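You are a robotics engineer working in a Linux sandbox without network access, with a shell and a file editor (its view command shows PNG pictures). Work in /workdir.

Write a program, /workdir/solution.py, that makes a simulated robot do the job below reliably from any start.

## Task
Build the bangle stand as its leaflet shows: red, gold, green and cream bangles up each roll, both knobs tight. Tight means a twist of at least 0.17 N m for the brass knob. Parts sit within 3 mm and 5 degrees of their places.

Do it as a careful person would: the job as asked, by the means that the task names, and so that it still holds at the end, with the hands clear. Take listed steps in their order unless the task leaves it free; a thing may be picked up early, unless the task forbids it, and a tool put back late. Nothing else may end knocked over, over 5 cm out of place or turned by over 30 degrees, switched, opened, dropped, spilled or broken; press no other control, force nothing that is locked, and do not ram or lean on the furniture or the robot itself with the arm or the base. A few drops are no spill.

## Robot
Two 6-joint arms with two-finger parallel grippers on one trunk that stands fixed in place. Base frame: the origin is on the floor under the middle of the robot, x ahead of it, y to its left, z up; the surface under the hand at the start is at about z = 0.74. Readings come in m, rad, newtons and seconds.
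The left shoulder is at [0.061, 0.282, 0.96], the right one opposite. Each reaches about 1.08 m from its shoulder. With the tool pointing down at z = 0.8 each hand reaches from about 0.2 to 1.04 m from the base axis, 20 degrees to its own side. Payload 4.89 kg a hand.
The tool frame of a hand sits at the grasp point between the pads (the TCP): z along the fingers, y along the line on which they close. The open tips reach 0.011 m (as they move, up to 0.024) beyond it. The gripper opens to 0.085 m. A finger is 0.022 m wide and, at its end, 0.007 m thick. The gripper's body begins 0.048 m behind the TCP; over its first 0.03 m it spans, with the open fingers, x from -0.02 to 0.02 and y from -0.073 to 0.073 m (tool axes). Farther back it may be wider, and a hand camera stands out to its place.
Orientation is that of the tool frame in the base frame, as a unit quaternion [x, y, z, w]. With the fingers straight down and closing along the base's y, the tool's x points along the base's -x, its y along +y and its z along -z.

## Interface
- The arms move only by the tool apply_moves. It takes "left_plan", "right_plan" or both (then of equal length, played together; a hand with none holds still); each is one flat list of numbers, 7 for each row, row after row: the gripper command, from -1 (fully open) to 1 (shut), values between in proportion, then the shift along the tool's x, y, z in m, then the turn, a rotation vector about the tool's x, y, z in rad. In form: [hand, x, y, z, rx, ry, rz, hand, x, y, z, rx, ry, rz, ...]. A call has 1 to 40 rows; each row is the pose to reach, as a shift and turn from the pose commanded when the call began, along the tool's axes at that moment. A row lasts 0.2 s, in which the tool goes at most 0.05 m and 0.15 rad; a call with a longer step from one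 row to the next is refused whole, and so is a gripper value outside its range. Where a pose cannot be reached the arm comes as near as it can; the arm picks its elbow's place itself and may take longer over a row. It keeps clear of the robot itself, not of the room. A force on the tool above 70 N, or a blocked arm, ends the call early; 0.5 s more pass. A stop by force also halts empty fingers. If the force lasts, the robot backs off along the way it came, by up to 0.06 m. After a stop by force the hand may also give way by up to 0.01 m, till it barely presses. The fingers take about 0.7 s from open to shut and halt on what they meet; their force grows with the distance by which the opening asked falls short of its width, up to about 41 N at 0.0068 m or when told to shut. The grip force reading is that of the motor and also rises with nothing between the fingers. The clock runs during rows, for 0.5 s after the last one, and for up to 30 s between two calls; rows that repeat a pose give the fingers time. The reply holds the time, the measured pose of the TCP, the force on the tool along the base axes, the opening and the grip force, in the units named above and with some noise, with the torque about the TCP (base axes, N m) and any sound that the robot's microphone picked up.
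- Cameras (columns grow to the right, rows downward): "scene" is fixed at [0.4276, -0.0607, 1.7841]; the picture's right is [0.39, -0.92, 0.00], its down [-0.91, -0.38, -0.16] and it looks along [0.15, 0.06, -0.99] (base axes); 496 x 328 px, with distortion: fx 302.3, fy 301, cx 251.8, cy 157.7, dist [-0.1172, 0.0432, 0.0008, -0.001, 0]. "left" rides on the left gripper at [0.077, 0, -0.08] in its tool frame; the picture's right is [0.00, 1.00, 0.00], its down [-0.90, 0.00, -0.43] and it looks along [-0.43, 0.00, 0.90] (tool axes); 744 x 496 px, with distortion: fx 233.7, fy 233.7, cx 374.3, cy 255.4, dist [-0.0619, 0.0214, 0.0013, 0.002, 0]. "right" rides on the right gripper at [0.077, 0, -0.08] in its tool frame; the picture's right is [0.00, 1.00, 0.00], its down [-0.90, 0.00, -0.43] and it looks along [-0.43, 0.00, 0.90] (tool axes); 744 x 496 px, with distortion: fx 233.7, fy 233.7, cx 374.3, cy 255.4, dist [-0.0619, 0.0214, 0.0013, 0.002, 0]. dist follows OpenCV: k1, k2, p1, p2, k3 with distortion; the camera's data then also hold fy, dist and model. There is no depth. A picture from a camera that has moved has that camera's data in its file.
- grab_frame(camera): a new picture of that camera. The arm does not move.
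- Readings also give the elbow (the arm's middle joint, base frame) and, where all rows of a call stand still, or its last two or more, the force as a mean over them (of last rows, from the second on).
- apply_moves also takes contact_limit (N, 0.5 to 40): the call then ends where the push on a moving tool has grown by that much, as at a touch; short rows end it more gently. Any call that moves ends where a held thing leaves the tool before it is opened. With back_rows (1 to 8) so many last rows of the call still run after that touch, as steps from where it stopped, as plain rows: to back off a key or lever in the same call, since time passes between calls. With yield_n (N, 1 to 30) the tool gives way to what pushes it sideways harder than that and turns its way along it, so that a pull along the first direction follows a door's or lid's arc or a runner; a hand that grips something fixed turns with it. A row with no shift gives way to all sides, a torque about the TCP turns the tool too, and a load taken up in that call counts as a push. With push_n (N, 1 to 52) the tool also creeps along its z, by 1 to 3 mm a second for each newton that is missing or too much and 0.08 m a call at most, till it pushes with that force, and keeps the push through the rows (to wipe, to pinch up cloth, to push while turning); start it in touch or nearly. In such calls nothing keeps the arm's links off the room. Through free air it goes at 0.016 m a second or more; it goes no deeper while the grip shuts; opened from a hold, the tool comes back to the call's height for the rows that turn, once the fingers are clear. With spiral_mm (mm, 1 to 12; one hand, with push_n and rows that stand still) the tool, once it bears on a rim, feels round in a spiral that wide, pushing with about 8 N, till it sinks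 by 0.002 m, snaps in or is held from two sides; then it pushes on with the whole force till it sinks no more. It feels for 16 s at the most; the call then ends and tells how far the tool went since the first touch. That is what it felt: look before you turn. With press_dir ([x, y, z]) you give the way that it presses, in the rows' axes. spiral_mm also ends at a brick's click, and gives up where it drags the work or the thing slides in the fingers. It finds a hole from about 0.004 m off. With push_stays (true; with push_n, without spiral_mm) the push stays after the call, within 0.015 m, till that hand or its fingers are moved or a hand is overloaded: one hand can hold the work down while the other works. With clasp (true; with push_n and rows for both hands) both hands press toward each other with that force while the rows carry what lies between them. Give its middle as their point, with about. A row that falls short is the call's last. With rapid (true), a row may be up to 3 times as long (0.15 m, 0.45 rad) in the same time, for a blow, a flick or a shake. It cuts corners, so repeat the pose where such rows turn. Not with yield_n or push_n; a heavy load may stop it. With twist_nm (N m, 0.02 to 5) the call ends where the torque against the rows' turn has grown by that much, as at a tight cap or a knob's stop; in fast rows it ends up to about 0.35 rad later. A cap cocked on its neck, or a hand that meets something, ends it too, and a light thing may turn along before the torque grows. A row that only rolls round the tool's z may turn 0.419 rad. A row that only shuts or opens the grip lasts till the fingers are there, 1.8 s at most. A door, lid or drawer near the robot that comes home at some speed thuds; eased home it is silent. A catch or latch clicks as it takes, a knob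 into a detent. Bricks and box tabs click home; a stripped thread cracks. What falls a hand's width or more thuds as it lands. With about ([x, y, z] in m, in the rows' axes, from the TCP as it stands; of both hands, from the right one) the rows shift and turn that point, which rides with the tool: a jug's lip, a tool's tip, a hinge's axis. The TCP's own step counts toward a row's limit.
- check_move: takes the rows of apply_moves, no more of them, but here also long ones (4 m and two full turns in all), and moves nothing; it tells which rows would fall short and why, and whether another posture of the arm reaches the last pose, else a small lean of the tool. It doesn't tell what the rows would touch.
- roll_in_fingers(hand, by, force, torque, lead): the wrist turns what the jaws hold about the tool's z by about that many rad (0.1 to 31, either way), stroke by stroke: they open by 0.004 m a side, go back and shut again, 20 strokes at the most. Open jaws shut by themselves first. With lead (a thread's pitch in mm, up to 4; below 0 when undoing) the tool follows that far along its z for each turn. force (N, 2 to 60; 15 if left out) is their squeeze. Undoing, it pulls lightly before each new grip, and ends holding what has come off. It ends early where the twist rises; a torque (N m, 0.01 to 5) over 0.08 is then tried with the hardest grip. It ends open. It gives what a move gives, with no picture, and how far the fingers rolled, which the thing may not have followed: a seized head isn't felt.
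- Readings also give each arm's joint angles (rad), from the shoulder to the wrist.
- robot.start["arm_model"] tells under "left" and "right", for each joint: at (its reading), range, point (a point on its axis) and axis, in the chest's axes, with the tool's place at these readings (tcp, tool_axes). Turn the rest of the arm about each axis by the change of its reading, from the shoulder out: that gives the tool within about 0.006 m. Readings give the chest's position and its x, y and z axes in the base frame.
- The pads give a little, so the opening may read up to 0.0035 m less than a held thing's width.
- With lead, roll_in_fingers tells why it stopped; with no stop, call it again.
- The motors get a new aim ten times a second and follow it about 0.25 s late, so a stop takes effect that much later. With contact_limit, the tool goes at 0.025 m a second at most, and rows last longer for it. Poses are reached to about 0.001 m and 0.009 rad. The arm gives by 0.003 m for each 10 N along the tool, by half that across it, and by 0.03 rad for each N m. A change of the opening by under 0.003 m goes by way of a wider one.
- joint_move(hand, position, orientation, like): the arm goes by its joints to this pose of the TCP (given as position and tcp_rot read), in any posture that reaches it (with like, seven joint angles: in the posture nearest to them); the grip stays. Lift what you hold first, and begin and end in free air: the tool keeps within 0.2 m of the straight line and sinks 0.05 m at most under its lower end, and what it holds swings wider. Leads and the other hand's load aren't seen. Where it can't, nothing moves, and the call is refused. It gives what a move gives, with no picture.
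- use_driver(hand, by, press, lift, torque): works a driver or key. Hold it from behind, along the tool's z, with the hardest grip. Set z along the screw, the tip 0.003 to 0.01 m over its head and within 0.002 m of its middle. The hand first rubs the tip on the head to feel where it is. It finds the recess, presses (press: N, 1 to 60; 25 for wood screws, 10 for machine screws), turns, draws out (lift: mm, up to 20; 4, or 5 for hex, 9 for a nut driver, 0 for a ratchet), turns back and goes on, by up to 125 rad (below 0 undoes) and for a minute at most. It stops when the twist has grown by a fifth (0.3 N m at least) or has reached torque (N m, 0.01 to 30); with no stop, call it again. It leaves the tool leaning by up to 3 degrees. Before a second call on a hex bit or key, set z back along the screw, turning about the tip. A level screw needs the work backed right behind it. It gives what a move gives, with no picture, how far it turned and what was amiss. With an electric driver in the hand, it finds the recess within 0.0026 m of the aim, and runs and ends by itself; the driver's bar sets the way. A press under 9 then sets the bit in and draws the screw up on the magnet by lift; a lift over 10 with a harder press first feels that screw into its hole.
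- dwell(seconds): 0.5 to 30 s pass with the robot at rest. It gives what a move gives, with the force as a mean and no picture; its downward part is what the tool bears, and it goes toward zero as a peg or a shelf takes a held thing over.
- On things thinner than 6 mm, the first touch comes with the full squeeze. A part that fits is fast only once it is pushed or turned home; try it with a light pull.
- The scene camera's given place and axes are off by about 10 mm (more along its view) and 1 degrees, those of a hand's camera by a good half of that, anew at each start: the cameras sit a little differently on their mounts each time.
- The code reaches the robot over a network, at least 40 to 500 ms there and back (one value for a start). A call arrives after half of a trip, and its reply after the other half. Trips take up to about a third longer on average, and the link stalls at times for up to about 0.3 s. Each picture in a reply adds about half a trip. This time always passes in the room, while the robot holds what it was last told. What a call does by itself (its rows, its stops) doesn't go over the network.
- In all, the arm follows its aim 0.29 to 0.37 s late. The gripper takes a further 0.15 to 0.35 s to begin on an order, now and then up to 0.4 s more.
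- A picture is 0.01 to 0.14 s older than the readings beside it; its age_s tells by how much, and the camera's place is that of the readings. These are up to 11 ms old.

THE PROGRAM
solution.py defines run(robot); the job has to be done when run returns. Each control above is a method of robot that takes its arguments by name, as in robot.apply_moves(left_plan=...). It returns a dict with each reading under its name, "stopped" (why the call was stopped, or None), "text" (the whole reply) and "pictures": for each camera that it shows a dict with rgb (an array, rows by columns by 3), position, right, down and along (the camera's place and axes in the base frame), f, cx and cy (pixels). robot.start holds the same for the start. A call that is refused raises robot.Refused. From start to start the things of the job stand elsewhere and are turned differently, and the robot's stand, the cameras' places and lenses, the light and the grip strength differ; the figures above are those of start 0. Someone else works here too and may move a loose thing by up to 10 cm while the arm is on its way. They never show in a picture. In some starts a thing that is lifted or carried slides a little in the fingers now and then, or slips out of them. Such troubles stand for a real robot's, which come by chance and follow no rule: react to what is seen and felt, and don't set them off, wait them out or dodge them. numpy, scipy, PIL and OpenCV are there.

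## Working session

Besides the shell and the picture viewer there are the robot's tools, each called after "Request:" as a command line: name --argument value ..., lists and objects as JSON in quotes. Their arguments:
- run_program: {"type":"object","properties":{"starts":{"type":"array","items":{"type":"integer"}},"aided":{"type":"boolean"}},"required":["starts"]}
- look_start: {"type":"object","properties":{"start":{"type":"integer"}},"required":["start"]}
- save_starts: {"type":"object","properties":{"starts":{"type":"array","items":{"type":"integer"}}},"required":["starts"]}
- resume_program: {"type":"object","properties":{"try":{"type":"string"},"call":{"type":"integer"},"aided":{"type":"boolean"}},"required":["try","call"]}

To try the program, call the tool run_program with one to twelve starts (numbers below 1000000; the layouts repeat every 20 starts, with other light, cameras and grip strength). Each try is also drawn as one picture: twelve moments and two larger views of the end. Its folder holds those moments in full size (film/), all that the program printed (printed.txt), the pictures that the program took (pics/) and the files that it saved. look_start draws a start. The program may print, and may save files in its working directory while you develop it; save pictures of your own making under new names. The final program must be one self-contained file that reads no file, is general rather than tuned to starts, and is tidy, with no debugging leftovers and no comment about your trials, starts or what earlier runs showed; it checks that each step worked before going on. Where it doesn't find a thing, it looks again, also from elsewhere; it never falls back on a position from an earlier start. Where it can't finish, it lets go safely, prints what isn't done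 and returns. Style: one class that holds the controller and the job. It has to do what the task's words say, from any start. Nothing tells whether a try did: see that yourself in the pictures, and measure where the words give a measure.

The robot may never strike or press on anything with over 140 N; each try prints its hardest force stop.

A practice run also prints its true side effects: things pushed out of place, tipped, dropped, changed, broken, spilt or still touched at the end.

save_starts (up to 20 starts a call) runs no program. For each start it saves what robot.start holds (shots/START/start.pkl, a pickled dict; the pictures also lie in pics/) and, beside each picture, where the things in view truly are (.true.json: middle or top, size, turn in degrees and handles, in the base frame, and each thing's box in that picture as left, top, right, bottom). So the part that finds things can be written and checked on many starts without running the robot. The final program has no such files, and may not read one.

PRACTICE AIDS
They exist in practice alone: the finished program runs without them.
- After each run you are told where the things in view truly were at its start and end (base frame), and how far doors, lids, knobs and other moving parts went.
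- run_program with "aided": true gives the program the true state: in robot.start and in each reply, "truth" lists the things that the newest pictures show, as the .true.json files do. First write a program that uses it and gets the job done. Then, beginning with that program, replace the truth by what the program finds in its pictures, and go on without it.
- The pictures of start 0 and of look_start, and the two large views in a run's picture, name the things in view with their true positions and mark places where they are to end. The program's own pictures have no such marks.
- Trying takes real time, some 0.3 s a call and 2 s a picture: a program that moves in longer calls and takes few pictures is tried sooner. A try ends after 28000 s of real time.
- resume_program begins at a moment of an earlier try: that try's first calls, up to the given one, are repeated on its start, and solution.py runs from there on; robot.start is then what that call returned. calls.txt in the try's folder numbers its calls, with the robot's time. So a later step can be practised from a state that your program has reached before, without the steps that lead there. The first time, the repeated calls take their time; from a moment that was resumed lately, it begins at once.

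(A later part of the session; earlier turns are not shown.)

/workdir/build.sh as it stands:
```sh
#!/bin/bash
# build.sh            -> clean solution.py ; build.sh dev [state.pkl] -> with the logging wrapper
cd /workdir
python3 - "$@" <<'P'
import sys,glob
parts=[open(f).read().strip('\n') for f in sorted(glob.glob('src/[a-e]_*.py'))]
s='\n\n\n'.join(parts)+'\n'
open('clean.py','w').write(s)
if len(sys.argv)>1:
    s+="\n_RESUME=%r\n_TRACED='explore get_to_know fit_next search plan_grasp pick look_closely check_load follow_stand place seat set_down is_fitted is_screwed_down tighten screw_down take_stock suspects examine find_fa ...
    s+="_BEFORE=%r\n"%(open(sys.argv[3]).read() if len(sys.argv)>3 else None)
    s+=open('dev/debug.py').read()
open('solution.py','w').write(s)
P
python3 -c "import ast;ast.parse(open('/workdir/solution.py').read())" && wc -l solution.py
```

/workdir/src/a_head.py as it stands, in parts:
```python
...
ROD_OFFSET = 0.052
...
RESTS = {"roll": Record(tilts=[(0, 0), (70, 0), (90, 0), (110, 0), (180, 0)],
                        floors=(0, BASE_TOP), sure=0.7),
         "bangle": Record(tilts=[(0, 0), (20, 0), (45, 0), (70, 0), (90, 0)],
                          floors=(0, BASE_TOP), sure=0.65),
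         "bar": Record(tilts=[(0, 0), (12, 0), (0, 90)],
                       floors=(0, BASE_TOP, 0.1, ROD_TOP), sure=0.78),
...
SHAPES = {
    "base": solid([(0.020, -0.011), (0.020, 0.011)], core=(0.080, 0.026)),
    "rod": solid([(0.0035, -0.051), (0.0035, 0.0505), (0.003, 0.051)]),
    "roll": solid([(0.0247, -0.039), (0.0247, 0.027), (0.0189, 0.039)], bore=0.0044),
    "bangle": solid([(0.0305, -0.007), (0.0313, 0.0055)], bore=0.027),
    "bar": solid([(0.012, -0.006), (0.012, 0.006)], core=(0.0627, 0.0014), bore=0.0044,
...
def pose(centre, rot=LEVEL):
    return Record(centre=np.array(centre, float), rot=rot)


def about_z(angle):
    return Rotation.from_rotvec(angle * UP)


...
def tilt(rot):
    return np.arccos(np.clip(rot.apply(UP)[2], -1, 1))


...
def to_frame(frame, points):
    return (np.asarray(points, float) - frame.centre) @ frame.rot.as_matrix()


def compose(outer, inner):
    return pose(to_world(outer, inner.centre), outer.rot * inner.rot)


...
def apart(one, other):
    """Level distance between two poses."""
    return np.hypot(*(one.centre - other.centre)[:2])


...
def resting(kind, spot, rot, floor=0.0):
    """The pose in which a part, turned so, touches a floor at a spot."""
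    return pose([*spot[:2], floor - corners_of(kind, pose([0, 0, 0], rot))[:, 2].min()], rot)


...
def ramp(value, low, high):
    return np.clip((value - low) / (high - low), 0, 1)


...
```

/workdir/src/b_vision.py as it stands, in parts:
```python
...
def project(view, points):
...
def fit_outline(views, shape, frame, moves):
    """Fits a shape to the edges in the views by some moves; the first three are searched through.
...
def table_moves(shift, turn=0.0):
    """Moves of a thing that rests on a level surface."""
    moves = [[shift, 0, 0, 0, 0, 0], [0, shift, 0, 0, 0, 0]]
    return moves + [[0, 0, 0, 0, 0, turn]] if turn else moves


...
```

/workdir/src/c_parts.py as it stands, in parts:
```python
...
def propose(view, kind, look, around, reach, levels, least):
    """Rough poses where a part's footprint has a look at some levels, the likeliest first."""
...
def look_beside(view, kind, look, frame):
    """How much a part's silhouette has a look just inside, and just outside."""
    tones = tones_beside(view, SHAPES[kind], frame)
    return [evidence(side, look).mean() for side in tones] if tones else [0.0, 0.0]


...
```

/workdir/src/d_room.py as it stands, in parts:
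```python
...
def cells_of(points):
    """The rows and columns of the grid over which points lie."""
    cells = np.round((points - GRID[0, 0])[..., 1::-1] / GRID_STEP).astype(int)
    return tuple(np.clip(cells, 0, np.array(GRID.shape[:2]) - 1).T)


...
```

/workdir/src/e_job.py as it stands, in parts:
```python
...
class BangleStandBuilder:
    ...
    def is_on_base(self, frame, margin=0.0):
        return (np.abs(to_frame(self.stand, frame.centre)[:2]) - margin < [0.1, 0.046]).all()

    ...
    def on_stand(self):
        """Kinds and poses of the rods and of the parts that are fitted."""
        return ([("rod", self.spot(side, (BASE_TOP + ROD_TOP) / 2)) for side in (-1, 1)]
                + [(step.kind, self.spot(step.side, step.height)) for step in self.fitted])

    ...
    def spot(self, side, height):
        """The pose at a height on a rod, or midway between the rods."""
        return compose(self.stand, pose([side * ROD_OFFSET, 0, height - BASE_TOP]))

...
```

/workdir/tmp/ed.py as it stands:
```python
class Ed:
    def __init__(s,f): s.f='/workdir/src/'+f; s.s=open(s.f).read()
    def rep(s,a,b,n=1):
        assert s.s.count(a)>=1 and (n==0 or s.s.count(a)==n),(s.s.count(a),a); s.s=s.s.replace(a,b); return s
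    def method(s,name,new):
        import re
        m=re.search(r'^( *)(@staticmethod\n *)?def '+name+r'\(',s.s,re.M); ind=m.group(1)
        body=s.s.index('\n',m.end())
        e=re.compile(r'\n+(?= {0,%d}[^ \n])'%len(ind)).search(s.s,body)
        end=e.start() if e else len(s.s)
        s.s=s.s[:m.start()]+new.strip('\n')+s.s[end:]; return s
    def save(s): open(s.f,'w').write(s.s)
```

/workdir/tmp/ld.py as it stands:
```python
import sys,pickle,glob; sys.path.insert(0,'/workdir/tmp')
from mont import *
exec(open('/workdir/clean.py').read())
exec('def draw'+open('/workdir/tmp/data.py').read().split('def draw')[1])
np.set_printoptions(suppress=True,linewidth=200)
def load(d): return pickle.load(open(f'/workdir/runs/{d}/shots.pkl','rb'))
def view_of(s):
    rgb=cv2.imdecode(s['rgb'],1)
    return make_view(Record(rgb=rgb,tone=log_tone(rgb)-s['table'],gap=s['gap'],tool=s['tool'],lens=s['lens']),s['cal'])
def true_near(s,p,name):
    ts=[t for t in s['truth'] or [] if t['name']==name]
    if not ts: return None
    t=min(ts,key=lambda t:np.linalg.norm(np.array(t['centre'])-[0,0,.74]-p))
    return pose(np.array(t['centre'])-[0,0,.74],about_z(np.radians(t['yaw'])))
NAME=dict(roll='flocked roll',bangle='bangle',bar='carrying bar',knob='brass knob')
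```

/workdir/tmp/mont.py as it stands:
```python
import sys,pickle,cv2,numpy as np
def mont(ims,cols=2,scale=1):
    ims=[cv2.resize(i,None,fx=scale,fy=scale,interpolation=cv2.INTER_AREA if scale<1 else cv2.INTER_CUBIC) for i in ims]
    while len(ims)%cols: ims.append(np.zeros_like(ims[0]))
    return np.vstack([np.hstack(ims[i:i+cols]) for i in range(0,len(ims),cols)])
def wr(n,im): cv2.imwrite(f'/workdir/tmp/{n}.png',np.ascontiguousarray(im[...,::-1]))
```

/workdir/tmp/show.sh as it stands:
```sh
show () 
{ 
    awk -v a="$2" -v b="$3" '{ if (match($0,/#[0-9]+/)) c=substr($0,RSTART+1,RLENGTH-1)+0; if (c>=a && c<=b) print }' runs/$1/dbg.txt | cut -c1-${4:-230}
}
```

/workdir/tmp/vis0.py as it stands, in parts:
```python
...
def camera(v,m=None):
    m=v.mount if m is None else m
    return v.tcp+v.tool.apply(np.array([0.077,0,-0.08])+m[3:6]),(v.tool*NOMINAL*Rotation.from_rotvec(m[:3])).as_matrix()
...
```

Request:
run_program --starts '[30,31,32,33,34,35,36,37,38,39]' --aided true

```text
start 30: the program ran to its end; ended at 885 s after 467 calls; force stops 0; side effects: none; picture: runs/029_start30/film.png
truly, at the start (base frame, m): granite base middle [0.687, 0.024, 0.802], turned -93.0 degrees; bangle middle [0.629, 0.241, 0.747], turned -145.0 degrees; bangle middle [0.69, -0.141, 0.747], turned 178.0 degrees; bangle middle [0.677, -0.245, 0.747], turned 47.0 degrees; bangle middle [0.462, 0.092, 0.747], turned 118.0 degrees; bangle middle [0.513, 0.234, 0.747], turned -144.0 degrees; bangle middle [0.806, -0.1, 0.747], turned 9.0 degrees; bangle middle [0.57, -0.197, 0.747], turned 49.0 degrees; bangle middle [0.76, 0.273, 0.747], turned 138.0 degrees; flocked roll middle [0.807, 0.179, 0.779], turned 13.0 degrees; flocked roll middle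 [0.6, -0.385, 0.779], turned 128.0 degrees; carrying bar middle [0.594, 0.013, 0.746], turned -92.0 degrees; brass knob middle [0.847, 0.302, 0.751], turned -167.0 degrees; brass knob middle [0.911, -0.283, 0.751], turned -51.0 degrees; duster middle [0.633, 0.434, 0.746], its own corners [[0.551, 0.349, 0.744], [0.711, 0.355, 0.741], [0.699, 0.513, 0.743], [0.545, 0.508, 0.741]], 80% lying open; rag tray middle [0.8, 0.43, 0.757], turned -90.0 degrees
truly, at the end (base frame, m): granite base middle [0.686, 0.024, 0.802], turned -94.0 degrees; bangle middle [0.69, 0.077, 0.769], turned -146.0 degrees; bangle middle [0.683, -0.028, 0.769], turned -141.0 degrees; bangle middle [0.683, -0.028, 0.783], turned 48.0 degrees; bangle middle [0.69, 0.077, 0.783], turned 118.0 degrees; bangle middle [0.69, 0.077, 0.797], turned -131.0 degrees; bangle middle [0.683, -0.028, 0.797], turned 24.0 degrees; bangle middle [0.683, -0.028, 0.811], turned 50.0 degrees; bangle middle [0.689, 0.076, 0.811], turned 138.0 degrees; flocked roll middle [0.69, 0.076, 0.801], turned 13.0 degrees; flocked roll middle [0.683, -0.027, 0.801], turned 87.0 degrees; carrying bar middle [0.686, 0.025, 0.846], turned -94.0 degrees; brass knob middle [0.689, 0.076, 0.863], turned -93.0 degrees; brass knob middle [0.683, -0.028, 0.863], turned -113.0 degrees; desk board middle [0.46, -0.615, 0.755], turned -90.0 degrees; leg clamp middle [0.62, -0.455, 0.744], turned 0.0 degrees
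cpu 40 clock 884.5 left 0

start 31: the program ran to its end; ended at 958 s after 509 calls; force stops 0; side effects: none; picture: runs/029_start31/film.png
truly, at the start (base frame, m): granite base middle [0.728, -0.002, 0.802], turned 96.0 degrees; bangle middle [0.455, 0.233, 0.747], turned 172.0 degrees; bangle middle [0.604, -0.126, 0.747], turned -102.0 degrees; bangle middle [0.484, -0.262, 0.747], turned 146.0 degrees; bangle middle [0.517, 0.13, 0.747], turned -64.0 degrees; bangle middle [0.612, 0.085, 0.747], turned 170.0 degrees; bangle middle [0.685, -0.289, 0.747], turned 40.0 degrees; bangle middle [0.737, -0.401, 0.747], turned -90.0 degrees; bangle middle [0.765, 0.189, 0.747], turned 83.0 degrees; flocked roll middle [0.607, -0.01, 0.779], turned 157.0 degrees; flocked roll middle [0.794, -0.223, 0.779], turned 7.0 degrees; carrying bar middle [0.484, -0.089, 0.746], turned -138.0 degrees; brass knob middle [0.873, 0.219, 0.751], turned -49.0 degrees; brass knob middle [0.832, -0.345, 0.751], turned 134.0 degrees; duster middle [0.633, 0.384, 0.746], its own corners [[0.551, 0.299, 0.744], [0.711, 0.305, 0.741], [0.699, 0.463, 0.743], [0.545, 0.458, 0.741]], 80% lying open; clamp screw middle [0.67, -0.505, 0.754], turned 90.0 degrees
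truly, at the end (base frame, m): granite base middle [0.729, -0.002, 0.802], turned 95.0 degrees; bangle middle [0.724, 0.048, 0.769], turned 172.0 degrees; bangle middle [0.733, -0.055, 0.769], turned -105.0 degrees; bangle middle [0.734, -0.055, 0.783], turned 146.0 degrees; bangle middle [0.725, 0.049, 0.783], turned -65.0 degrees; bangle middle [0.724, 0.048, 0.797], turned 169.0 degrees; bangle middle [0.734, -0.055, 0.797], turned 66.0 degrees; bangle middle [0.733, -0.055, 0.811], turned -92.0 degrees; bangle middle [0.724, 0.049, 0.811], turned 81.0 degrees; flocked roll middle [0.724, 0.05, 0.801], turned 156.0 degrees; flocked roll middle [0.733, -0.055, 0.801], turned 5.0 degrees; carrying bar middle [0.73, -0.002, 0.846], turned 95.0 degrees; brass knob middle [0.725, 0.049, 0.863], turned 54.0 degrees; brass knob middle [0.734, -0.054, 0.863], turned 30.0 degrees; sleeved shaft middle [0.6, 0.569, 0.746], turned -88.0 degrees; leg clamp middle [0.62, -0.505, 0.744], turned 0.0 degrees
cpu 40 clock 958.4 left 0

start 32: the program ran to its end; ended at 868 s after 493 calls; force stops 0; side effects: none; picture: runs/029_start32/film.png
truly, at the start (base frame, m): granite base middle [0.633, 0.048, 0.802], turned -90.0 degrees; bangle middle [0.382, 0.262, 0.747], turned -99.0 degrees; bangle middle [0.615, -0.182, 0.747], turned 147.0 degrees; bangle middle [0.444, -0.057, 0.747], turned 65.0 degrees; bangle middle [0.635, 0.213, 0.747], turned 130.0 degrees; bangle middle [0.436, 0.153, 0.747], turned 170.0 degrees; bangle middle [0.515, -0.153, 0.747], turned 174.0 degrees; bangle middle [0.475, -0.242, 0.747], turned -177.0 degrees; bangle middle [0.487, 0.278, 0.747], turned 54.0 degrees; flocked roll middle [0.742, -0.043, 0.779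], turned -131.0 degrees; flocked roll middle [0.753, 0.158, 0.779], turned 81.0 degrees; carrying bar middle [0.422, 0.061, 0.746], turned 162.0 degrees; brass knob middle [0.685, 0.287, 0.751], turned 88.0 degrees; brass knob middle [0.762, -0.174, 0.751], turned -161.0 degrees; clamp screw middle [0.62, -0.405, 0.754], turned 90.0 degrees; leg clamp middle [0.57, -0.405, 0.744], turned 0.0 degrees
truly, at the end (base frame, m): granite base middle [0.634, 0.048, 0.802], turned -91.0 degrees; bangle middle [0.633, 0.1, 0.769], turned -103.0 degrees; bangle middle [0.633, -0.004, 0.769], turned 148.0 degrees; bangle middle [0.633, -0.004, 0.783], turned 64.0 degrees; bangle middle [0.635, 0.1, 0.783], turned 171.0 degrees; bangle middle [0.634, 0.1, 0.797], turned 170.0 degrees; bangle middle [0.632, -0.003, 0.797], turned -159.0 degrees; bangle middle [0.633, -0.006, 0.811], turned -179.0 degrees; bangle middle [0.634, 0.099, 0.811], turned 53.0 degrees; flocked roll middle [0.633, -0.004, 0.801], turned -146.0 degrees; flocked roll middle [0.634, 0.1, 0.801], turned 80.0 degrees; carrying bar middle [0.633, 0.049, 0.846], turned -91.0 degrees; brass knob middle [0.634, 0.1, 0.863], turned -32.0 degrees; brass knob middle [0.633, -0.004, 0.863], turned 81.0 degrees; desk board middle [0.41, -0.565, 0.755], turned -90.0 degrees; leg clamp middle [0.57, -0.457, 0.744], turned 0.0 degrees
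cpu 40 clock 867.8 left 0

start 33: the program ran to its end; ended at 911 s after 504 calls; force stops 0; side effects: none; picture: runs/029_start33/film.png
truly, at the start (base frame, m): granite base middle [0.578, 0.146, 0.802], turned -88.0 degrees; bangle middle [0.62, 0.357, 0.747], turned 87.0 degrees; bangle middle [0.777, -0.179, 0.747], turned 178.0 degrees; bangle middle [0.51, -0.02, 0.747], turned -153.0 degrees; bangle middle [0.694, 0.203, 0.747], turned 36.0 degrees; bangle middle [0.375, 0.242, 0.747], turned 106.0 degrees; bangle middle [0.664, -0.163, 0.747], turned -162.0 degrees; bangle middle [0.619, -0.045, 0.747], turned 68.0 degrees; bangle middle [0.393, 0.334, 0.747], turned 104.0 degrees; flocked roll middle [0.728, 0.318, 0.779], turned 170.0 degrees; flocked roll middle [0.528, -0.266, 0.779], turned 12.0 degrees; carrying bar middle [0.422, -0.072, 0.746], turned 103.0 degrees; brass knob middle [0.605, 0.284, 0.751], turned -113.0 degrees; brass knob middle [0.628, -0.248, 0.751], turned 0.0 degrees; duster middle [0.532, 0.534, 0.746], its own corners [[0.451, 0.45, 0.744], [0.611, 0.455, 0.741], [0.599, 0.613, 0.743], [0.444, 0.608, 0.741]], 80% lying open; clamp screw middle [0.57, -0.355, 0.754], turned 90.0 degrees
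truly, at the end (base frame, m): granite base middle [0.577, 0.146, 0.802], turned -88.0 degrees; bangle middle [0.576, 0.198, 0.769], turned 86.0 degrees; bangle middle [0.58, 0.094, 0.769], turned 153.0 degrees; bangle middle [0.58, 0.094, 0.783], turned -155.0 degrees; bangle middle [0.575, 0.198, 0.783], turned 77.0 degrees; bangle middle [0.575, 0.198, 0.797], turned 91.0 degrees; bangle middle [0.579, 0.095, 0.797], turned -135.0 degrees; bangle middle [0.58, 0.094, 0.811], turned 68.0 degrees; bangle middle [0.575, 0.198, 0.811], turned 103.0 degrees; flocked roll middle [0.575, 0.198, 0.801], turned 170.0 degrees; flocked roll middle [0.58, 0.094, 0.801], turned 52.0 degrees; carrying bar middle [0.577, 0.147, 0.846], turned 92.0 degrees; brass knob middle [0.575, 0.198, 0.863], turned 43.0 degrees; brass knob middle [0.579, 0.094, 0.863], turned -103.0 degrees; leg clamp middle [0.52, -0.459, 0.744], turned 0.0 degrees; desk board middle [0.36, -0.515, 0.755], turned -90.0 degrees
cpu 40 clock 910.8 left 0

start 34: the program ran to its end; ended at 961 s after 497 calls; force stops 0; side effects: none; picture: runs/029_start34/film.png
truly, at the start (base frame, m): granite base middle [0.647, 0.004, 0.802], turned -92.0 degrees; bangle middle [0.911, 0.271, 0.747], turned 76.0 degrees; bangle middle [0.579, -0.155, 0.747], turned 100.0 degrees; bangle middle [0.687, -0.253, 0.747], turned -70.0 degrees; bangle middle [0.597, 0.163, 0.747], turned -11.0 degrees; bangle middle [0.38, 0.07, 0.747], turned 50.0 degrees; bangle middle [0.383, -0.136, 0.747], turned 38.0 degrees; bangle middle [0.467, -0.31, 0.747], turned -156.0 degrees; bangle middle [0.585, 0.274, 0.747], turned -128.0 degrees; flocked roll middle [0.75, 0.254, 0.779], turned 91.0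 degrees; flocked roll middle [0.681, -0.362, 0.779], turned 99.0 degrees; carrying bar middle [0.487, -0.04, 0.746], turned -86.0 degrees; brass knob middle [0.743, 0.109, 0.751], turned -84.0 degrees; brass knob middle [0.791, -0.011, 0.751], turned -94.0 degrees; duster middle [0.583, 0.434, 0.746], its own corners [[0.501, 0.349, 0.744], [0.661, 0.355, 0.741], [0.649, 0.513, 0.743], [0.495, 0.508, 0.741]], 80% lying open; rag tray middle [0.75, 0.43, 0.757], turned -90.0 degrees
truly, at the end (base frame, m): granite base middle [0.646, 0.004, 0.802], turned -92.0 degrees; bangle middle [0.647, 0.056, 0.769], turned 117.0 degrees; bangle middle [0.645, -0.048, 0.769], turned 102.0 degrees; bangle middle [0.645, -0.047, 0.783], turned -71.0 degrees; bangle middle [0.647, 0.056, 0.783], turned -18.0 degrees; bangle middle [0.648, 0.056, 0.797], turned 119.0 degrees; bangle middle [0.645, -0.048, 0.797], turned 78.0 degrees; bangle middle [0.645, -0.048, 0.811], turned -155.0 degrees; bangle middle [0.647, 0.056, 0.811], turned 179.0 degrees; flocked roll middle [0.648, 0.056, 0.801], turned 91.0 degrees; flocked roll middle [0.644, -0.048, 0.801], turned 139.0 degrees; carrying bar middle [0.647, 0.004, 0.846], turned 88.0 degrees; brass knob middle [0.648, 0.056, 0.863], turned 171.0 degrees; brass knob middle [0.645, -0.048, 0.863], turned 147.0 degrees; leg clamp middle [0.57, -0.455, 0.744], turned 0.0 degrees; leg clamp middle [0.57, -0.507, 0.744], turned 0.0 degrees
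cpu 51 clock 960.8 left 0

start 35: the program ran to its end; ended at 921 s after 468 calls; force stops 0; side effects: none; picture: runs/029_start35/film.png
truly, at the start (base frame, m): granite base middle [0.793, 0.063, 0.802], turned -19.0 degrees; bangle middle [0.524, 0.265, 0.747], turned 166.0 degrees; bangle middle [0.573, -0.087, 0.747], turned -154.0 degrees; bangle middle [0.821, -0.27, 0.747], turned -115.0 degrees; bangle middle [0.766, 0.21, 0.747], turned 148.0 degrees; bangle middle [0.671, 0.22, 0.747], turned 169.0 degrees; bangle middle [0.666, -0.297, 0.747], turned -133.0 degrees; bangle middle [0.685, -0.092, 0.747], turned 177.0 degrees; bangle middle [0.75, 0.326, 0.747], turned -144.0 degrees; flocked roll middle [0.869, 0.265, 0.779], turned -38.0 degrees; flocked roll middle [0.796, -0.108, 0.779], turned -19.0 degrees; carrying bar middle [0.606, 0.087, 0.746], turned 103.0 degrees; brass knob middle [0.91, 0.356, 0.751], turned -8.0 degrees; brass knob middle [0.744, -0.214, 0.751], turned -11.0 degrees; leg clamp middle [0.67, -0.405, 0.744], turned 0.0 degrees; clamp screw middle [0.72, -0.405, 0.754], turned 90.0 degrees
truly, at the end (base frame, m): granite base middle [0.793, 0.063, 0.802], turned -19.0 degrees; bangle middle [0.84, 0.046, 0.769], turned 179.0 degrees; bangle middle [0.743, 0.08, 0.769], turned -155.0 degrees; bangle middle [0.842, 0.046, 0.783], turned -101.0 degrees; bangle middle [0.743, 0.079, 0.783], turned 149.0 degrees; bangle middle [0.841, 0.046, 0.797], turned -163.0 degrees; bangle middle [0.743, 0.08, 0.797], turned -159.0 degrees; bangle middle [0.742, 0.079, 0.811], turned 178.0 degrees; bangle middle [0.842, 0.045, 0.811], turned -129.0 degrees; flocked roll middle [0.842, 0.046, 0.801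], turned -38.0 degrees; flocked roll middle [0.743, 0.08, 0.801], turned -19.0 degrees; carrying bar middle [0.792, 0.063, 0.846], turned 161.0 degrees; brass knob middle [0.842, 0.046, 0.863], turned -40.0 degrees; brass knob middle [0.743, 0.08, 0.863], turned -59.0 degrees; desk board middle [0.51, -0.565, 0.755], turned -90.0 degrees; leg clamp middle [0.67, -0.457, 0.744], turned 0.0 degrees
cpu 39 clock 921.4 left 0

start 36: the program ran to its end; ended at 893 s after 477 calls; force stops 0; side effects: none; picture: runs/029_start36/film.png
truly, at the start (base frame, m): granite base middle [0.747, -0.027, 0.802], turned -97.0 degrees; bangle middle [0.686, 0.261, 0.747], turned -83.0 degrees; bangle middle [0.867, -0.09, 0.747], turned -19.0 degrees; bangle middle [0.626, -0.339, 0.747], turned 86.0 degrees; bangle middle [0.843, 0.142, 0.747], turned 33.0 degrees; bangle middle [0.689, 0.16, 0.747], turned -33.0 degrees; bangle middle [0.971, -0.314, 0.747], turned -68.0 degrees; bangle middle [0.594, -0.053, 0.747], turned -33.0 degrees; bangle middle [0.586, 0.163, 0.747], turned -128.0 degrees; flocked roll middle [0.788, 0.235, 0.779], turned 13.0 degrees; flocked roll middle [0.872, 0.043, 0.779], turned 156.0 degrees; carrying bar middle [0.561, -0.188, 0.746], turned -173.0 degrees; brass knob middle [0.948, 0.281, 0.751], turned 118.0 degrees; brass knob middle [0.828, -0.197, 0.751], turned -100.0 degrees; clamp screw middle [0.72, -0.505, 0.754], turned 90.0 degrees; leg clamp middle [0.67, -0.505, 0.744], turned 0.0 degrees
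truly, at the end (base frame, m): granite base middle [0.747, -0.027, 0.802], turned -97.0 degrees; bangle middle [0.754, 0.025, 0.769], turned 168.0 degrees; bangle middle [0.741, -0.078, 0.769], turned -48.0 degrees; bangle middle [0.741, -0.078, 0.783], turned 85.0 degrees; bangle middle [0.753, 0.024, 0.783], turned 32.0 degrees; bangle middle [0.754, 0.025, 0.797], turned -33.0 degrees; bangle middle [0.741, -0.078, 0.797], turned -135.0 degrees; bangle middle [0.74, -0.079, 0.811], turned -32.0 degrees; bangle middle [0.753, 0.025, 0.811], turned -129.0 degrees; flocked roll middle [0.741, -0.079, 0.801], turned -27.0 degrees; flocked roll middle [0.754, 0.024, 0.801], turned -177.0 degrees; carrying bar middle [0.747, -0.026, 0.846], turned -97.0 degrees; brass knob middle [0.753, 0.025, 0.863], turned -66.0 degrees; brass knob middle [0.741, -0.078, 0.863], turned 49.0 degrees; desk board middle [0.51, -0.665, 0.755], turned -90.0 degrees; leg clamp middle [0.67, -0.505, 0.744], turned 0.0 degrees
cpu 41 clock 893.2 left 0

start 37: the program ran to its end; ended at 887 s after 473 calls; force stops 0; side effects: none; picture: runs/029_start37/film.png
truly, at the start (base frame, m): granite base middle [0.635, -0.064, 0.802], turned -82.0 degrees; bangle middle [0.425, 0.169, 0.747], turned 112.0 degrees; bangle middle [0.509, -0.347, 0.747], turned 143.0 degrees; bangle middle [0.707, -0.23, 0.747], turned 92.0 degrees; bangle middle [0.649, 0.118, 0.747], turned 154.0 degrees; bangle middle [0.767, 0.12, 0.747], turned 167.0 degrees; bangle middle [0.763, -0.016, 0.747], turned -138.0 degrees; bangle middle [0.442, 0.049, 0.747], turned -44.0 degrees; bangle middle [0.584, 0.221, 0.747], turned -107.0 degrees; flocked roll middle [0.56, 0.118, 0.779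], turned -79.0 degrees; flocked roll middle [0.719, -0.409, 0.779], turned -44.0 degrees; carrying bar middle [0.45, -0.087, 0.746], turned 9.0 degrees; brass knob middle [0.855, 0.236, 0.751], turned -134.0 degrees; brass knob middle [0.435, -0.186, 0.751], turned 58.0 degrees; duster middle [0.583, 0.384, 0.746], its own corners [[0.501, 0.299, 0.744], [0.661, 0.305, 0.741], [0.649, 0.463, 0.743], [0.495, 0.458, 0.741]], 80% lying open; rag tray middle [0.75, 0.38, 0.757], turned -90.0 degrees
truly, at the end (base frame, m): granite base middle [0.635, -0.064, 0.802], turned -82.0 degrees; bangle middle [0.627, -0.012, 0.769], turned 112.0 degrees; bangle middle [0.642, -0.115, 0.769], turned 143.0 degrees; bangle middle [0.642, -0.115, 0.783], turned 92.0 degrees; bangle middle [0.627, -0.012, 0.783], turned 154.0 degrees; bangle middle [0.641, -0.115, 0.797], turned 167.0 degrees; bangle middle [0.628, -0.012, 0.797], turned -70.0 degrees; bangle middle [0.627, -0.013, 0.811], turned -45.0 degrees; bangle middle [0.641, -0.115, 0.811], turned -149.0 degrees; flocked roll middle [0.628, -0.012, 0.801], turned -79.0 degrees; flocked roll middle [0.641, -0.115, 0.801], turned 10.0 degrees; carrying bar middle [0.635, -0.064, 0.846], turned -82.0 degrees; brass knob middle [0.628, -0.012, 0.863], turned -7.0 degrees; brass knob middle [0.642, -0.116, 0.863], turned 130.0 degrees; leg clamp middle [0.57, -0.505, 0.744], turned 0.0 degrees; leg clamp middle [0.57, -0.557, 0.744], turned 0.0 degrees
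cpu 43 clock 886.8 left 0

start 38: the program ran to its end; ended at 1660 s after 516 calls; force stops 0; side effects: none; picture: runs/029_start38/film.png
truly, at the start (base frame, m): granite base middle [0.649, 0.026, 0.802], turned -97.0 degrees; bangle middle [0.561, 0.215, 0.747], turned -145.0 degrees; bangle middle [0.48, -0.112, 0.747], turned -101.0 degrees; bangle middle [0.535, -0.234, 0.747], turned -144.0 degrees; bangle middle [0.663, 0.21, 0.747], turned 73.0 degrees; bangle middle [0.454, 0.224, 0.747], turned 149.0 degrees; bangle middle [0.828, -0.287, 0.747], turned 76.0 degrees; bangle middle [0.8, -0.023, 0.747], turned 26.0 degrees; bangle middle [0.58, 0.335, 0.747], turned -124.0 degrees; flocked roll middle [0.487, 0.125, 0.779], turned 165.0 degrees; flocked roll middle [0.509, 0.005, 0.779], turned -23.0 degrees; carrying bar middle [0.721, -0.192, 0.746], turned 87.0 degrees; brass knob middle [0.807, 0.122, 0.751], turned -120.0 degrees; brass knob middle [0.805, -0.125, 0.751], turned 90.0 degrees; duster middle [0.633, 0.484, 0.746], its own corners [[0.551, 0.399, 0.744], [0.711, 0.405, 0.741], [0.699, 0.563, 0.743], [0.545, 0.558, 0.741]], 80% lying open; leg clamp middle [0.62, -0.405, 0.744], turned 0.0 degrees
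truly, at the end (base frame, m): granite base middle [0.649, 0.026, 0.802], turned -97.0 degrees; bangle middle [0.655, 0.078, 0.769], turned -151.0 degrees; bangle middle [0.642, -0.026, 0.769], turned -103.0 degrees; bangle middle [0.642, -0.026, 0.783], turned -145.0 degrees; bangle middle [0.656, 0.077, 0.783], turned 77.0 degrees; bangle middle [0.656, 0.078, 0.797], turned -169.0 degrees; bangle middle [0.632, -0.023, 0.828], turned 144.0 degrees; bangle middle [0.8, -0.023, 0.747], turned 26.0 degrees; bangle middle [0.58, 0.335, 0.747], turned -124.0 degrees; flocked roll middle [0.655, 0.077, 0.801], turned 164.0 degrees; flocked roll middle [0.642, -0.027, 0.801], turned -24.0 degrees; carrying bar middle [0.721, -0.192, 0.746], turned 87.0 degrees; brass knob middle [0.807, 0.122, 0.751], turned -120.0 degrees; brass knob middle [0.805, -0.125, 0.751], turned 90.0 degrees; desk board middle [0.46, -0.565, 0.755], turned -90.0 degrees; leg clamp middle [0.62, -0.457, 0.744], turned 0.0 degrees
Stopped: no green bangle was found. Not done: green bangle, cream bangle, cream bangle, bar, knob, knob
cpu 573 clock 1660.1 left 6

start 39: the program ran to its end; ended at 913 s after 472 calls; force stops 0; side effects: none; picture: runs/029_start39/film.png
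truly, at the start (base frame, m): granite base middle [0.672, -0.022, 0.802], turned -96.0 degrees; bangle middle [0.562, 0.283, 0.747], turned 2.0 degrees; bangle middle [0.665, -0.21, 0.747], turned 5.0 degrees; bangle middle [0.433, -0.1, 0.747], turned -37.0 degrees; bangle middle [0.576, 0.141, 0.747], turned 122.0 degrees; bangle middle [0.465, 0.16, 0.747], turned 105.0 degrees; bangle middle [0.759, -0.346, 0.747], turned 135.0 degrees; bangle middle [0.543, -0.173, 0.747], turned -5.0 degrees; bangle middle [0.669, 0.257, 0.747], turned -145.0 degrees; flocked roll middle [0.763, 0.17, 0.779], turned 141.0 degrees; flocked roll middle [0.553, -0.311, 0.779], turned -60.0 degrees; carrying bar middle [0.486, 0.027, 0.746], turned 34.0 degrees; brass knob middle [0.835, 0.296, 0.751], turned -174.0 degrees; brass knob middle [0.784, -0.008, 0.751], turned 107.0 degrees; clamp screw middle [0.62, -0.455, 0.754], turned 90.0 degrees; leg clamp middle [0.57, -0.455, 0.744], turned 0.0 degrees
truly, at the end (base frame, m): granite base middle [0.672, -0.022, 0.802], turned -96.0 degrees; bangle middle [0.677, 0.029, 0.769], turned -67.0 degrees; bangle middle [0.666, -0.074, 0.769], turned 3.0 degrees; bangle middle [0.667, -0.074, 0.783], turned -38.0 degrees; bangle middle [0.678, 0.03, 0.783], turned 123.0 degrees; bangle middle [0.678, 0.03, 0.797], turned 103.0 degrees; bangle middle [0.666, -0.074, 0.797], turned 134.0 degrees; bangle middle [0.667, -0.074, 0.811], turned -4.0 degrees; bangle middle [0.678, 0.03, 0.811], turned -146.0 degrees; flocked roll middle [0.678, 0.03, 0.801], turned 140.0 degrees; flocked roll middle [0.666, -0.074, 0.801], turned -57.0 degrees; carrying bar middle [0.672, -0.022, 0.846], turned 84.0 degrees; brass knob middle [0.666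, -0.074, 0.863], turned -103.0 degrees; brass knob middle [0.677, 0.03, 0.863], turned -122.0 degrees; leg clamp middle [0.57, -0.455, 0.744], turned 0.0 degrees; leg clamp middle [0.57, -0.507, 0.744], turned 0.0 degrees
cpu 40 clock 912.8 left 0
```

```bash
cd /workdir; python3 tmp/rec.py 029 | cut -c1-400; source tmp/show.sh; n=$(grep -n "left the tool" runs/029_start38/dbg.txt | head -1 | cut -d: -f1); sed -n "$((n-22)),$((n+8))p" runs/029_start38/dbg.txt | cut -c1-220; ls runs/029_start38/
```

```text
== 029_start30

== 029_start31

== 029_start32

== 029_start33

== 029_start34
 #140 gold SLIP p=[596.7, 162.4, 213.8]
     #159 p48 bangle at [592, 169, 8] tilt 2 score 0.84 | true bangle err [0, -0, 1] tilt 0
== 029_start35
 #30 out of reach
 #38 out of reach
== 029_start36
 | #373 p80 pick = None | #376 p81 pick = None
== 029_start37
 | #135 p39 pick = None | #138 p40 pick = None
== 029_start38
 #189 green SLIP p=[641.6, -24.6, 183.0] | #208 p58 examine = None | #220 p62 examine = None | #229 p65 examine = None | #242 p69 examine = None | #254 p73 examine = None | #263 p76 examine = None | #276 p81 examine = None | #291 p86 examine = None | #300 p89 examine = None | #310 p92 examine = None | #321 p97 find_fallen = None | #379 p118 examine = None | #392 p122 examine = None | #401 p125 exa
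== 029_start39
 | #70 p24 pick = None | #72 p25 pick = None
    #178 t=392.8 apply r n=4  p=[641.7, -25.0, 213.1] F=[-1.1, -0.6, -0.2] T=[0.02, 0.0, 0.04] gap=0.0771 0.2  
    #179 t=396.3 apply r n=12  p=[830.2, -286.6, 215.1] F=[0.1, 0.3, 0.0] T=[-0.01, -0.03, 0.02] gap=0.0771 0.1  
    #180 picture 48
    > take_stock view [0.828, -0.287, 0.007] 0.16
    < take_stock = [{kind=bangle pose=P(828.2 -287.1 7.0|0.0 0.0 0.0) score=0.6701 colours=[0.0, 0.0, 21.542999267578125, 0.0] tried=[0]}, {kind=bar pose=P(721.4 -192.3 6.0|87.1 0.0 0.0) score=1 colours=[0.0, 0.0, 0.0, 0
    #181 t=404.8 apply r n=17 {'contact_limit': 8} p=[826.2, -286.6, 54.3] F=[-0.1, 0.3, -0.7] T=[-0.02, -0.01, 0.02] gap=0.0771 0.0  
    #182 t=406.2 apply r n=2  p=[826.2, -286.7, 54.4] F=[0.3, 0.5, -0.6] T=[0.01, 0.0, 0.03] gap=0.0771 0.1  
    > look_closely right {kind=bangle pose=P(828.2 -287.1 7.0|0.0 0.0 0.0) score=0.6701 colours=[0.0, 0.0, 21.542999267578125, 0.0] tried=[0]}
      #183 picture 49
      . fit [P(828.4 -287.2 7.0|0.0 0.0 0.0), 0.9301]
    < look_closely = view
    #184 t=408.7 apply r n=3  p=[829.0, -287.4, 54.5] F=[0.3, -0.3, 0.2] T=[-0.01, 0.0, 0.02] gap=0.0771 0.0  
    #185 t=410.9 apply r n=4 {'contact_limit': 8} p=[828.5, -289.1, 23.2] F=[-0.8, -0.5, -0.2] T=[0.0, 0.04, -0.02] gap=0.0771 0.0  
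    #186 t=413.3 apply r n=2  p=[828.4, -289.1, 23.2] F=[-0.4, -0.6, -0.1] T=[0.02, 0.01, 0.0] gap=0.0615 14.7  
    > look_closely right {kind=bangle pose=P(828.4 -287.2 7.0|0.0 0.0 0.0) score=0.6701 colours=[0.0, 0.0, 65.98799896240234, 0.0] tried=[0]}
      #187 picture 50
      . fit [P(828.6 -289.3 7.0|0.0 0.0 0.0), 0.8323]
    < look_closely = view
  < pick = right
    hold [ 0.  -0.3 16.4] [ 0.1 -0.1 -0.1]
  > place right {kind=bangle colour=green height=0.057 side=-1}
    #188 t=416.9 apply r n=9  p=[829.6, -289.3, 214.1] F=[0.4, 0.8, -1.0] T=[0.02, 0.02, 0.03] gap=0.0615 14.6  
    #189 t=420.4 apply r n=14  p=[641.6, -24.6, 183.0] F=[0.4, 0.5, 0.7] T=[-0.07, 0.04, 0.02] gap=0.056 0.0 stopped in row 13 (right hand): the held thing left the tool; the commanded pose is now the measured one ['hear
  < place = False
  #190 t=422.2 apply r n=2  p=[640.8, -25.4, 182.3] F=[-0.7, 0.3, 0.4] T=[0.0, 0.05, 0.0] gap=0.0752 0.1  
  > is_fitted right {kind=bangle colour=green height=0.057 side=-1}
    #191 picture 51
    > follow_stand right view
      . granite 0.67 P(648.7 25.9 22.0|82.7 0.0 0.0)
    < follow_stand = True
      stand P(648.7 25.9 22.0|82.7 0.0 0.0)
calls.txt
dbg.txt
film
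film.png
pics
printed.txt
shots.pkl
solution.py
state_0039.pkl
state_0061.pkl
state_0082.pkl
state_0109.pkl
state_0131.pkl
state_0152.pkl
state_0176.pkl
state_0321.pkl
state_0341.pkl
state_end.pkl
```

```bash
cd /workdir; source tmp/show.sh; show 029_start38 190 209 170 | grep -E "rim|picture|fallen|is_fitted|examine"; cd tmp; cat > t23.py <<'EOF'
from ld import *
d=sys.argv[1]; S=load(d); ims=[]
for i in map(int,sys.argv[2:]):
    s=S[i]; v=view_of(s); st=s['stand']
    t=max([t for t in s['truth'] if t['name']=='bangle'],key=lambda t:t['centre'][2]); 
    if i==int(sys.argv[2]): print(t)
    c=np.array(t['centre'])-[0,0,.74]; u=project(v,c[None])[0]; sc=v.lens[0]/np.linalg.norm(c-v.camera.centre); h=int(0.07*sc)
    im=cv2.getRectSubPix(v.rgb,(2*h,2*h),tuple(map(float,u))); im=cv2.resize(im,(360,360),interpolation=cv2.INTER_CUBIC)
    im=(255*(im/255.)**0.8).astype(np.uint8); cv2.putText(im,str(i),(5,20),0,0.6,(0,255,255),2); ims.append(im)
wr('a',mont(ims,4))
EOF
python3 t23.py 029_start38 51 52 53 54 55 56 57 58
```

```text
  > is_fitted right {kind=bangle colour=green height=0.057 side=-1}
    #191 picture 51
    . rim 0.3408
    #194 picture 52
    . rim 1
    #196 picture 53
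    . rim 0.4286
    #198 picture 54
    . rim 0.381
  < is_fitted = False
    > find_fallen {kind=bangle colour=green height=0.057 side=-1} [0.642, -0.025, 0.183]
      #200 picture 55
        . fallen {kind=bangle pose=P(664.3 -17.2 31.0|12.6 70.0 0.0) score=0.632}
        . fallen {kind=bangle pose=P(602.2 -29.3 31.2|174.5 90.0 0.0) score=0}
        . fallen {kind=bangle pose=P(606.2 -3.2 31.2|-7.8 90.0 0.0) score=0}
        . fallen {kind=bangle pose=P(603.7 -28.6 53.0|-24.3 70.0 -0.0) score=0.2418}
        . fallen {kind=bangle pose=P(606.0 0.2 53.2|-7.1 90.0 0.0) score=0}
        . fallen {kind=bangle pose=P(681.4 0.1 53.2|-34.3 90.0 0.0) score=0.1154}
      > examine {kind=bangle colour=green height=0.057 side=-1} [0.664, -0.017, 0.031]
        #202 picture 56
        #205 picture 57
        #208 picture 58
          . fallen {kind=bangle pose=P(650.0 -32.1 26.5|168.0 41.3 -4.3) score=0.1409}
          . fallen {kind=bangle pose=P(672.5 -6.4 35.2|112.5 85.5 84.1) score=0.09262}
          . fallen {kind=bangle pose=P(642.2 0.4 24.5|134.1 86.3 -9.9) score=0.202}
          . fallen {kind=bangle pose=P(643.6 -28.9 41.8|122.8 17.2 4.0) score=0.1497}
          . fallen {kind=bangle pose=P(668.0 -23.0 58.9|-10.9 69.6 -12.4) score=0.2488}
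      < examine = None
{'name': 'bangle', 'centre': [0.632, -0.023, 0.828], 'size': [0.063, 0.061, 0.014], 'yaw': 144.0, 'tilt': 46, 'foot_top_z': [0.796, 0.86]}
```

View /workdir/tmp/a.png

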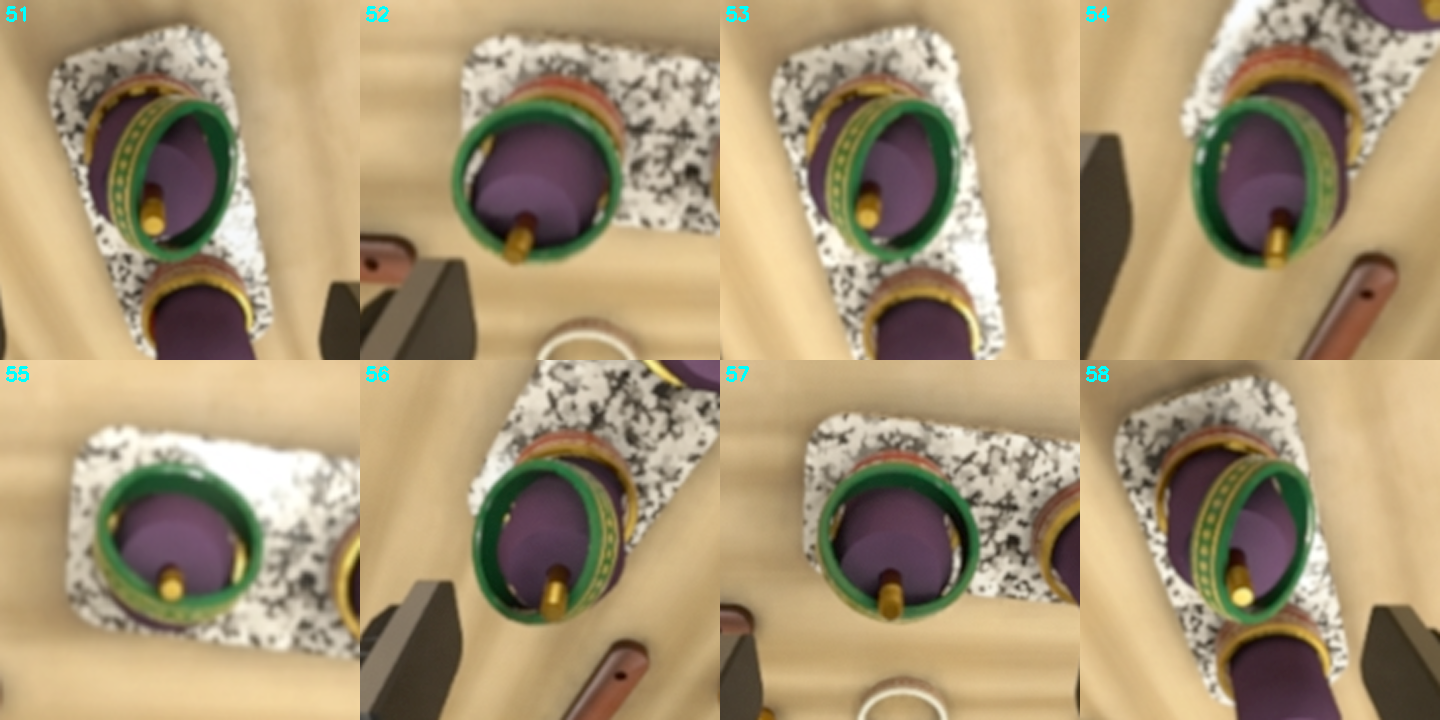

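```bash
cd /workdir/tmp; cat > t24.py <<'EOF'
from ld import *
for d in sys.argv[1:]:
    S=load(d); seen=set()
    for i,s in enumerate(S):
        if s['stand'] is None: continue
        for t in s['truth'] or []:
            if t['name'] in NAME.values() and t.get('tilt',0)>6 and t['centre'][2]>0.775 and not s['load']:
                c=np.array(t['centre'])-[0,0,.74]; l=to_frame(s['stand'],c)
                key=(t['name'],round(t['centre'][0],2),round(t['centre'][1],2),t['tilt'])
                if key not in seen:
                    seen.add(key); print(d,i,s['tag'][:30],t['name'],'off rod %.1f'%(1e3*np.hypot(abs(l[0])-.052,l[1])),'z',round(c[2]*1e3),'tilt',t['tilt'],t['foot_top_z'])
EOF
python3 t24.py 027_start16 027_start17 027_start18 027_start19 029_start38
cd /workdir; cat > tmp/e5.py <<'EOF'
import sys; sys.path.insert(0,'/workdir/tmp')
from ed import Ed
c=Ed('c_parts.py')
c.method('fit_fallen','''
def ways_to_rest(kind, spot, floor):
    """Poses in which a fallen part may lie at a spot on a floor."""
    return [resting(kind, spot, Rotation.from_euler("ZYX", [yaw, lean, roll], True), floor)
            for lean, roll in RESTS[kind].tilts
            for yaw in (range(0, 360, 30) if kind == "bar" or lean % 180 else [0])]


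def ways_to_catch(rod):
    """Poses in which a bangle that fell over a rod may hang on the top of the roll."""
    caught = pose([0.0105, 0, 0.088], Rotation.from_euler("y", 0.8))
    return [compose(pose([*rod.centre[:2], 0], about_z(yaw)), caught)
            for yaw in np.radians(range(0, 360, 30))]


def fit_fallen(views, kind, look, guesses):
    """The part that best explains the views, starting from some guesses at its pose."""
    shape, parts = SHAPES[kind], []
    moves = table_moves(0.01 + shape.half / 3, 0.27)
    trials = [fit_outline(views, shape, guess, moves) for guess in guesses]
    for frame, support in sorted(trials, key=lambda trial: -trial[1])[:5]:
        for _ in range(2 * (len(views) > 1)):
            frame, support = fit_outline(views, shape, frame, np.diag([0.004] * 3 + [0.2] * 3))
        inside, outside = np.mean([look_beside(view, kind, look, frame) for view in views], axis=0)
        parts.append(Record(kind=kind, pose=frame, score=support * ramp(inside - outside, 0, 0.4)))
    return max(parts, key=lambda part: part.score)
''').save()
e=Ed('e_job.py')
e.method('suspects','''
    def suspects(self, views, step, around, reach):
        """The unlisted parts for a step that views may show, lying anyhow; the likeliest first."""
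        kind, look, guesses = step.kind, step.colour or step.kind, []
        for floor in RESTS[kind].floors:
            middle = [floor + SHAPES[kind].half]
            spots = [spot for spot in propose(views[0], kind, look, around, reach, middle, 0.12)
                     if (floor == 0 or self.is_on_base(spot, 0.02))
                     and self.leaflets[cells_of(spot.centre)] < 0.02
                     and not self.is_known(kind, spot)]
            guesses += [ways_to_rest(kind, spot.centre, floor) for spot in spots[:3]]
        rods = [self.spot(side, 0) for side in (-1, 1) if kind == "bangle"]
        guesses += [ways_to_catch(rod) for rod in rods if apart(rod, pose(around)) < reach]
        parts = [fit_fallen(views, kind, look, poses) for poses in guesses]
        return sorted((part for part in parts if not self.is_known(kind, part.pose)),
                      key=lambda part: -part.score)
''')
e.method('is_known','''
    def is_known(self, kind, frame):
        """Whether a pose is that of a listed part or of one that is fitted."""
        things = [(part.kind, part.pose) for part in self.loose] + self.on_stand()
        return any(other == kind and np.linalg.norm(frame.centre - there.centre) < 0.01
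                   for other, there in things)
''').save()
EOF
python3 tmp/e5.py; ./build.sh; cd tmp; cat > t25.py <<'EOF'
from ld import *
import time
def go(d,idx,look):
    S=load(d); V=[view_of(S[j]) for j in idx]; st=S[idx[0]]['stand']
    T=[t for t in S[idx[0]]['truth'] if t['name']=='bangle' and t['tilt']>6]
    for side in (-1,1):
        rod=compose(st,pose([side*ROD_OFFSET,0,0]))
        for vs in (V[:1],V):
            t0=time.time(); p=fit_fallen(vs,'bangle',look,ways_to_catch(rod))
            _,sup=fit_outline(vs,SHAPES['bangle'],p.pose,table_moves(0.001))
            lb=np.mean([look_beside(v,'bangle',look,p.pose) for v in vs],0)
            e=min([(p.pose.centre-t['centre']+[0,0,.74])*1e3 for t in T],key=np.linalg.norm)
            print(d,idx[0],side,len(vs),'score %.2f sup %.2f'%(p.score,sup),lb.round(2),'tilt %.0f'%np.degrees(tilt(p.pose.rot)),'z %.0f'%(p.pose.centre[2]*1e3),'err',e.round(),'%.1fs'%(time.time()-t0))
go('029_start38',(57,56,58),'green'); go('029_start38',(55,53,54),'green')
go('027_start19',(79,78,80),'gold'); go('027_start19',(206,205,207),'green');  go('027_start19',(210,209,211),'green')
EOF
python3 t25.py
```

```text
027_start16 205 is_fitted/fit_next bangle off rod 1.1 z 71 tilt 180 [0.804, 0.818]
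027_start16 220 is_fitted/fit_next bangle off rod 0.4 z 71 tilt 180 [0.804, 0.818]
027_start17 77 is_fitted/fit_next bangle off rod 9.0 z 89 tilt 43 [0.794, 0.864]
027_start19 64 is_fitted/fit_next bangle off rod 10.7 z 88 tilt 46 [0.797, 0.86]
027_start19 81 find_fallen/retrieve/fit_next bangle off rod 14.8 z 88 tilt 41 [0.802, 0.855]
027_start19 81 find_fallen/retrieve/fit_next bangle off rod 8.2 z 88 tilt 46 [0.797, 0.86]
027_start19 125 find_fallen/retrieve/fit_next bangle off rod 8.3 z 89 tilt 42 [0.8, 0.857]
027_start19 140 find_fallen/retrieve/fit_next bangle off rod 7.3 z 88 tilt 40 [0.803, 0.854]
027_start19 170 find_fallen/retrieve/fit_next bangle off rod 7.3 z 89 tilt 39 [0.803, 0.854]
027_start19 185 find_fallen/retrieve/fit_next bangle off rod 6.2 z 89 tilt 38 [0.803, 0.854]
027_start19 192 is_fitted/fit_next bangle off rod 12.4 z 102 tilt 50 [0.813, 0.871]
027_start19 198 is_fitted/fit_next bangle off rod 11.8 z 100 tilt 48 [0.803, 0.878]
027_start19 213 find_fallen/retrieve/fit_next bangle off rod 12.7 z 102 tilt 49 [0.807, 0.876]
027_start19 217 find_fallen/retrieve/fit_next bangle off rod 9.9 z 89 tilt 47 [0.793, 0.865]
027_start19 224 find_fallen/retrieve/fit_next bangle off rod 8.7 z 89 tilt 41 [0.795, 0.862]
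027_start19 235 search/fit_next/_fit_next bangle off rod 13.0 z 100 tilt 47 [0.803, 0.877]
027_start19 235 search/fit_next/_fit_next bangle off rod 4.8 z 89 tilt 44 [0.793, 0.864]
027_start19 254 find_fallen/retrieve/fit_next bangle off rod 4.7 z 89 tilt 48 [0.796, 0.861]
027_start19 262 find_fallen/retrieve/fit_next bangle off rod 4.7 z 88 tilt 47 [0.796, 0.861]
029_start38 51 is_fitted/fit_next bangle off rod 10.7 z 88 tilt 46 [0.796, 0.86]
1542 solution.py
029_start38 57 -1 1 score 0.93 sup 0.93 [0.84 0.  ] tilt 46 z 88 err [ 1. -0.  0.] 0.9s
029_start38 57 -1 3 score 0.87 sup 0.87 [0.71 0.  ] tilt 46 z 88 err [ 0. -0.  0.] 3.1s
029_start38 57 1 1 score 0.00 sup 0.48 [0. 0.] tilt 46 z 88 err [12. 88.  0.] 0.6s
029_start38 57 1 3 score 0.01 sup 0.38 [0.01 0.  ] tilt 47 z 90 err [11. 87.  2.] 3.4s
029_start38 55 -1 1 score 0.83 sup 0.83 [0.73 0.02] tilt 46 z 88 err [ 1. -0.  0.] 1.0s
029_start38 55 -1 3 score 0.88 sup 0.88 [0.67 0.01] tilt 47 z 88 err [ 0. -0.  0.] 2.4s
029_start38 55 1 1 score 0.00 sup 0.70 [0. 0.] tilt 46 z 88 err [18. 91.  0.] 0.3s
029_start38 55 1 3 score 0.00 sup 0.41 [0. 0.] tilt 44 z 87 err [ 15. 104.  -1.] 2.2s
027_start19 79 -1 1 score 0.51 sup 0.60 [0.37 0.03] tilt 46 z 88 err [ -16. -113.    0.] 0.8s
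027_start19 79 -1 3 score 0.11 sup 0.39 [0.16 0.05] tilt 46 z 88 err [  -8. -101.   -0.] 3.1s
027_start19 79 1 1 score 0.79 sup 0.79 [0.68 0.  ] tilt 46 z 88 err [ 1. -0.  0.] 0.6s
027_start19 79 1 3 score 0.74 sup 0.75 [0.63 0.01] tilt 45 z 89 err [ 1. -1.  1.] 2.8s
027_start19 206 -1 1 score 0.19 sup 0.84 [0.33 0.24] tilt 46 z 88 err [ -4.  -5. -14.] 0.3s
027_start19 206 -1 3 score 0.57 sup 0.57 [0.49 0.08] tilt 38 z 95 err [ 4. -2. -7.] 2.2s
027_start19 206 1 1 score 0.75 sup 0.74 [0.63 0.  ] tilt 46 z 88 err [  1. -10. -12.] 0.6s
027_start19 206 1 3 score 0.64 sup 0.73 [0.36 0.  ] tilt 47 z 94 err [ 1. -3. -6.] 1.8s
027_start19 210 -1 1 score 0.74 sup 0.75 [0.84 0.  ] tilt 46 z 88 err [  0.  -6. -14.] 0.8s
027_start19 210 -1 3 score 0.66 sup 0.66 [0.65 0.09] tilt 47 z 88 err [  0.  -6. -14.] 2.6s
027_start19 210 1 1 score 0.60 sup 0.61 [0.81 0.02] tilt 46 z 88 err [  4.   0. -12.] 1.0s
027_start19 210 1 3 score 0.65 sup 0.66 [0.7 0. ] tilt 45 z 95 err [ 2.  0. -5.] 2.9s
```

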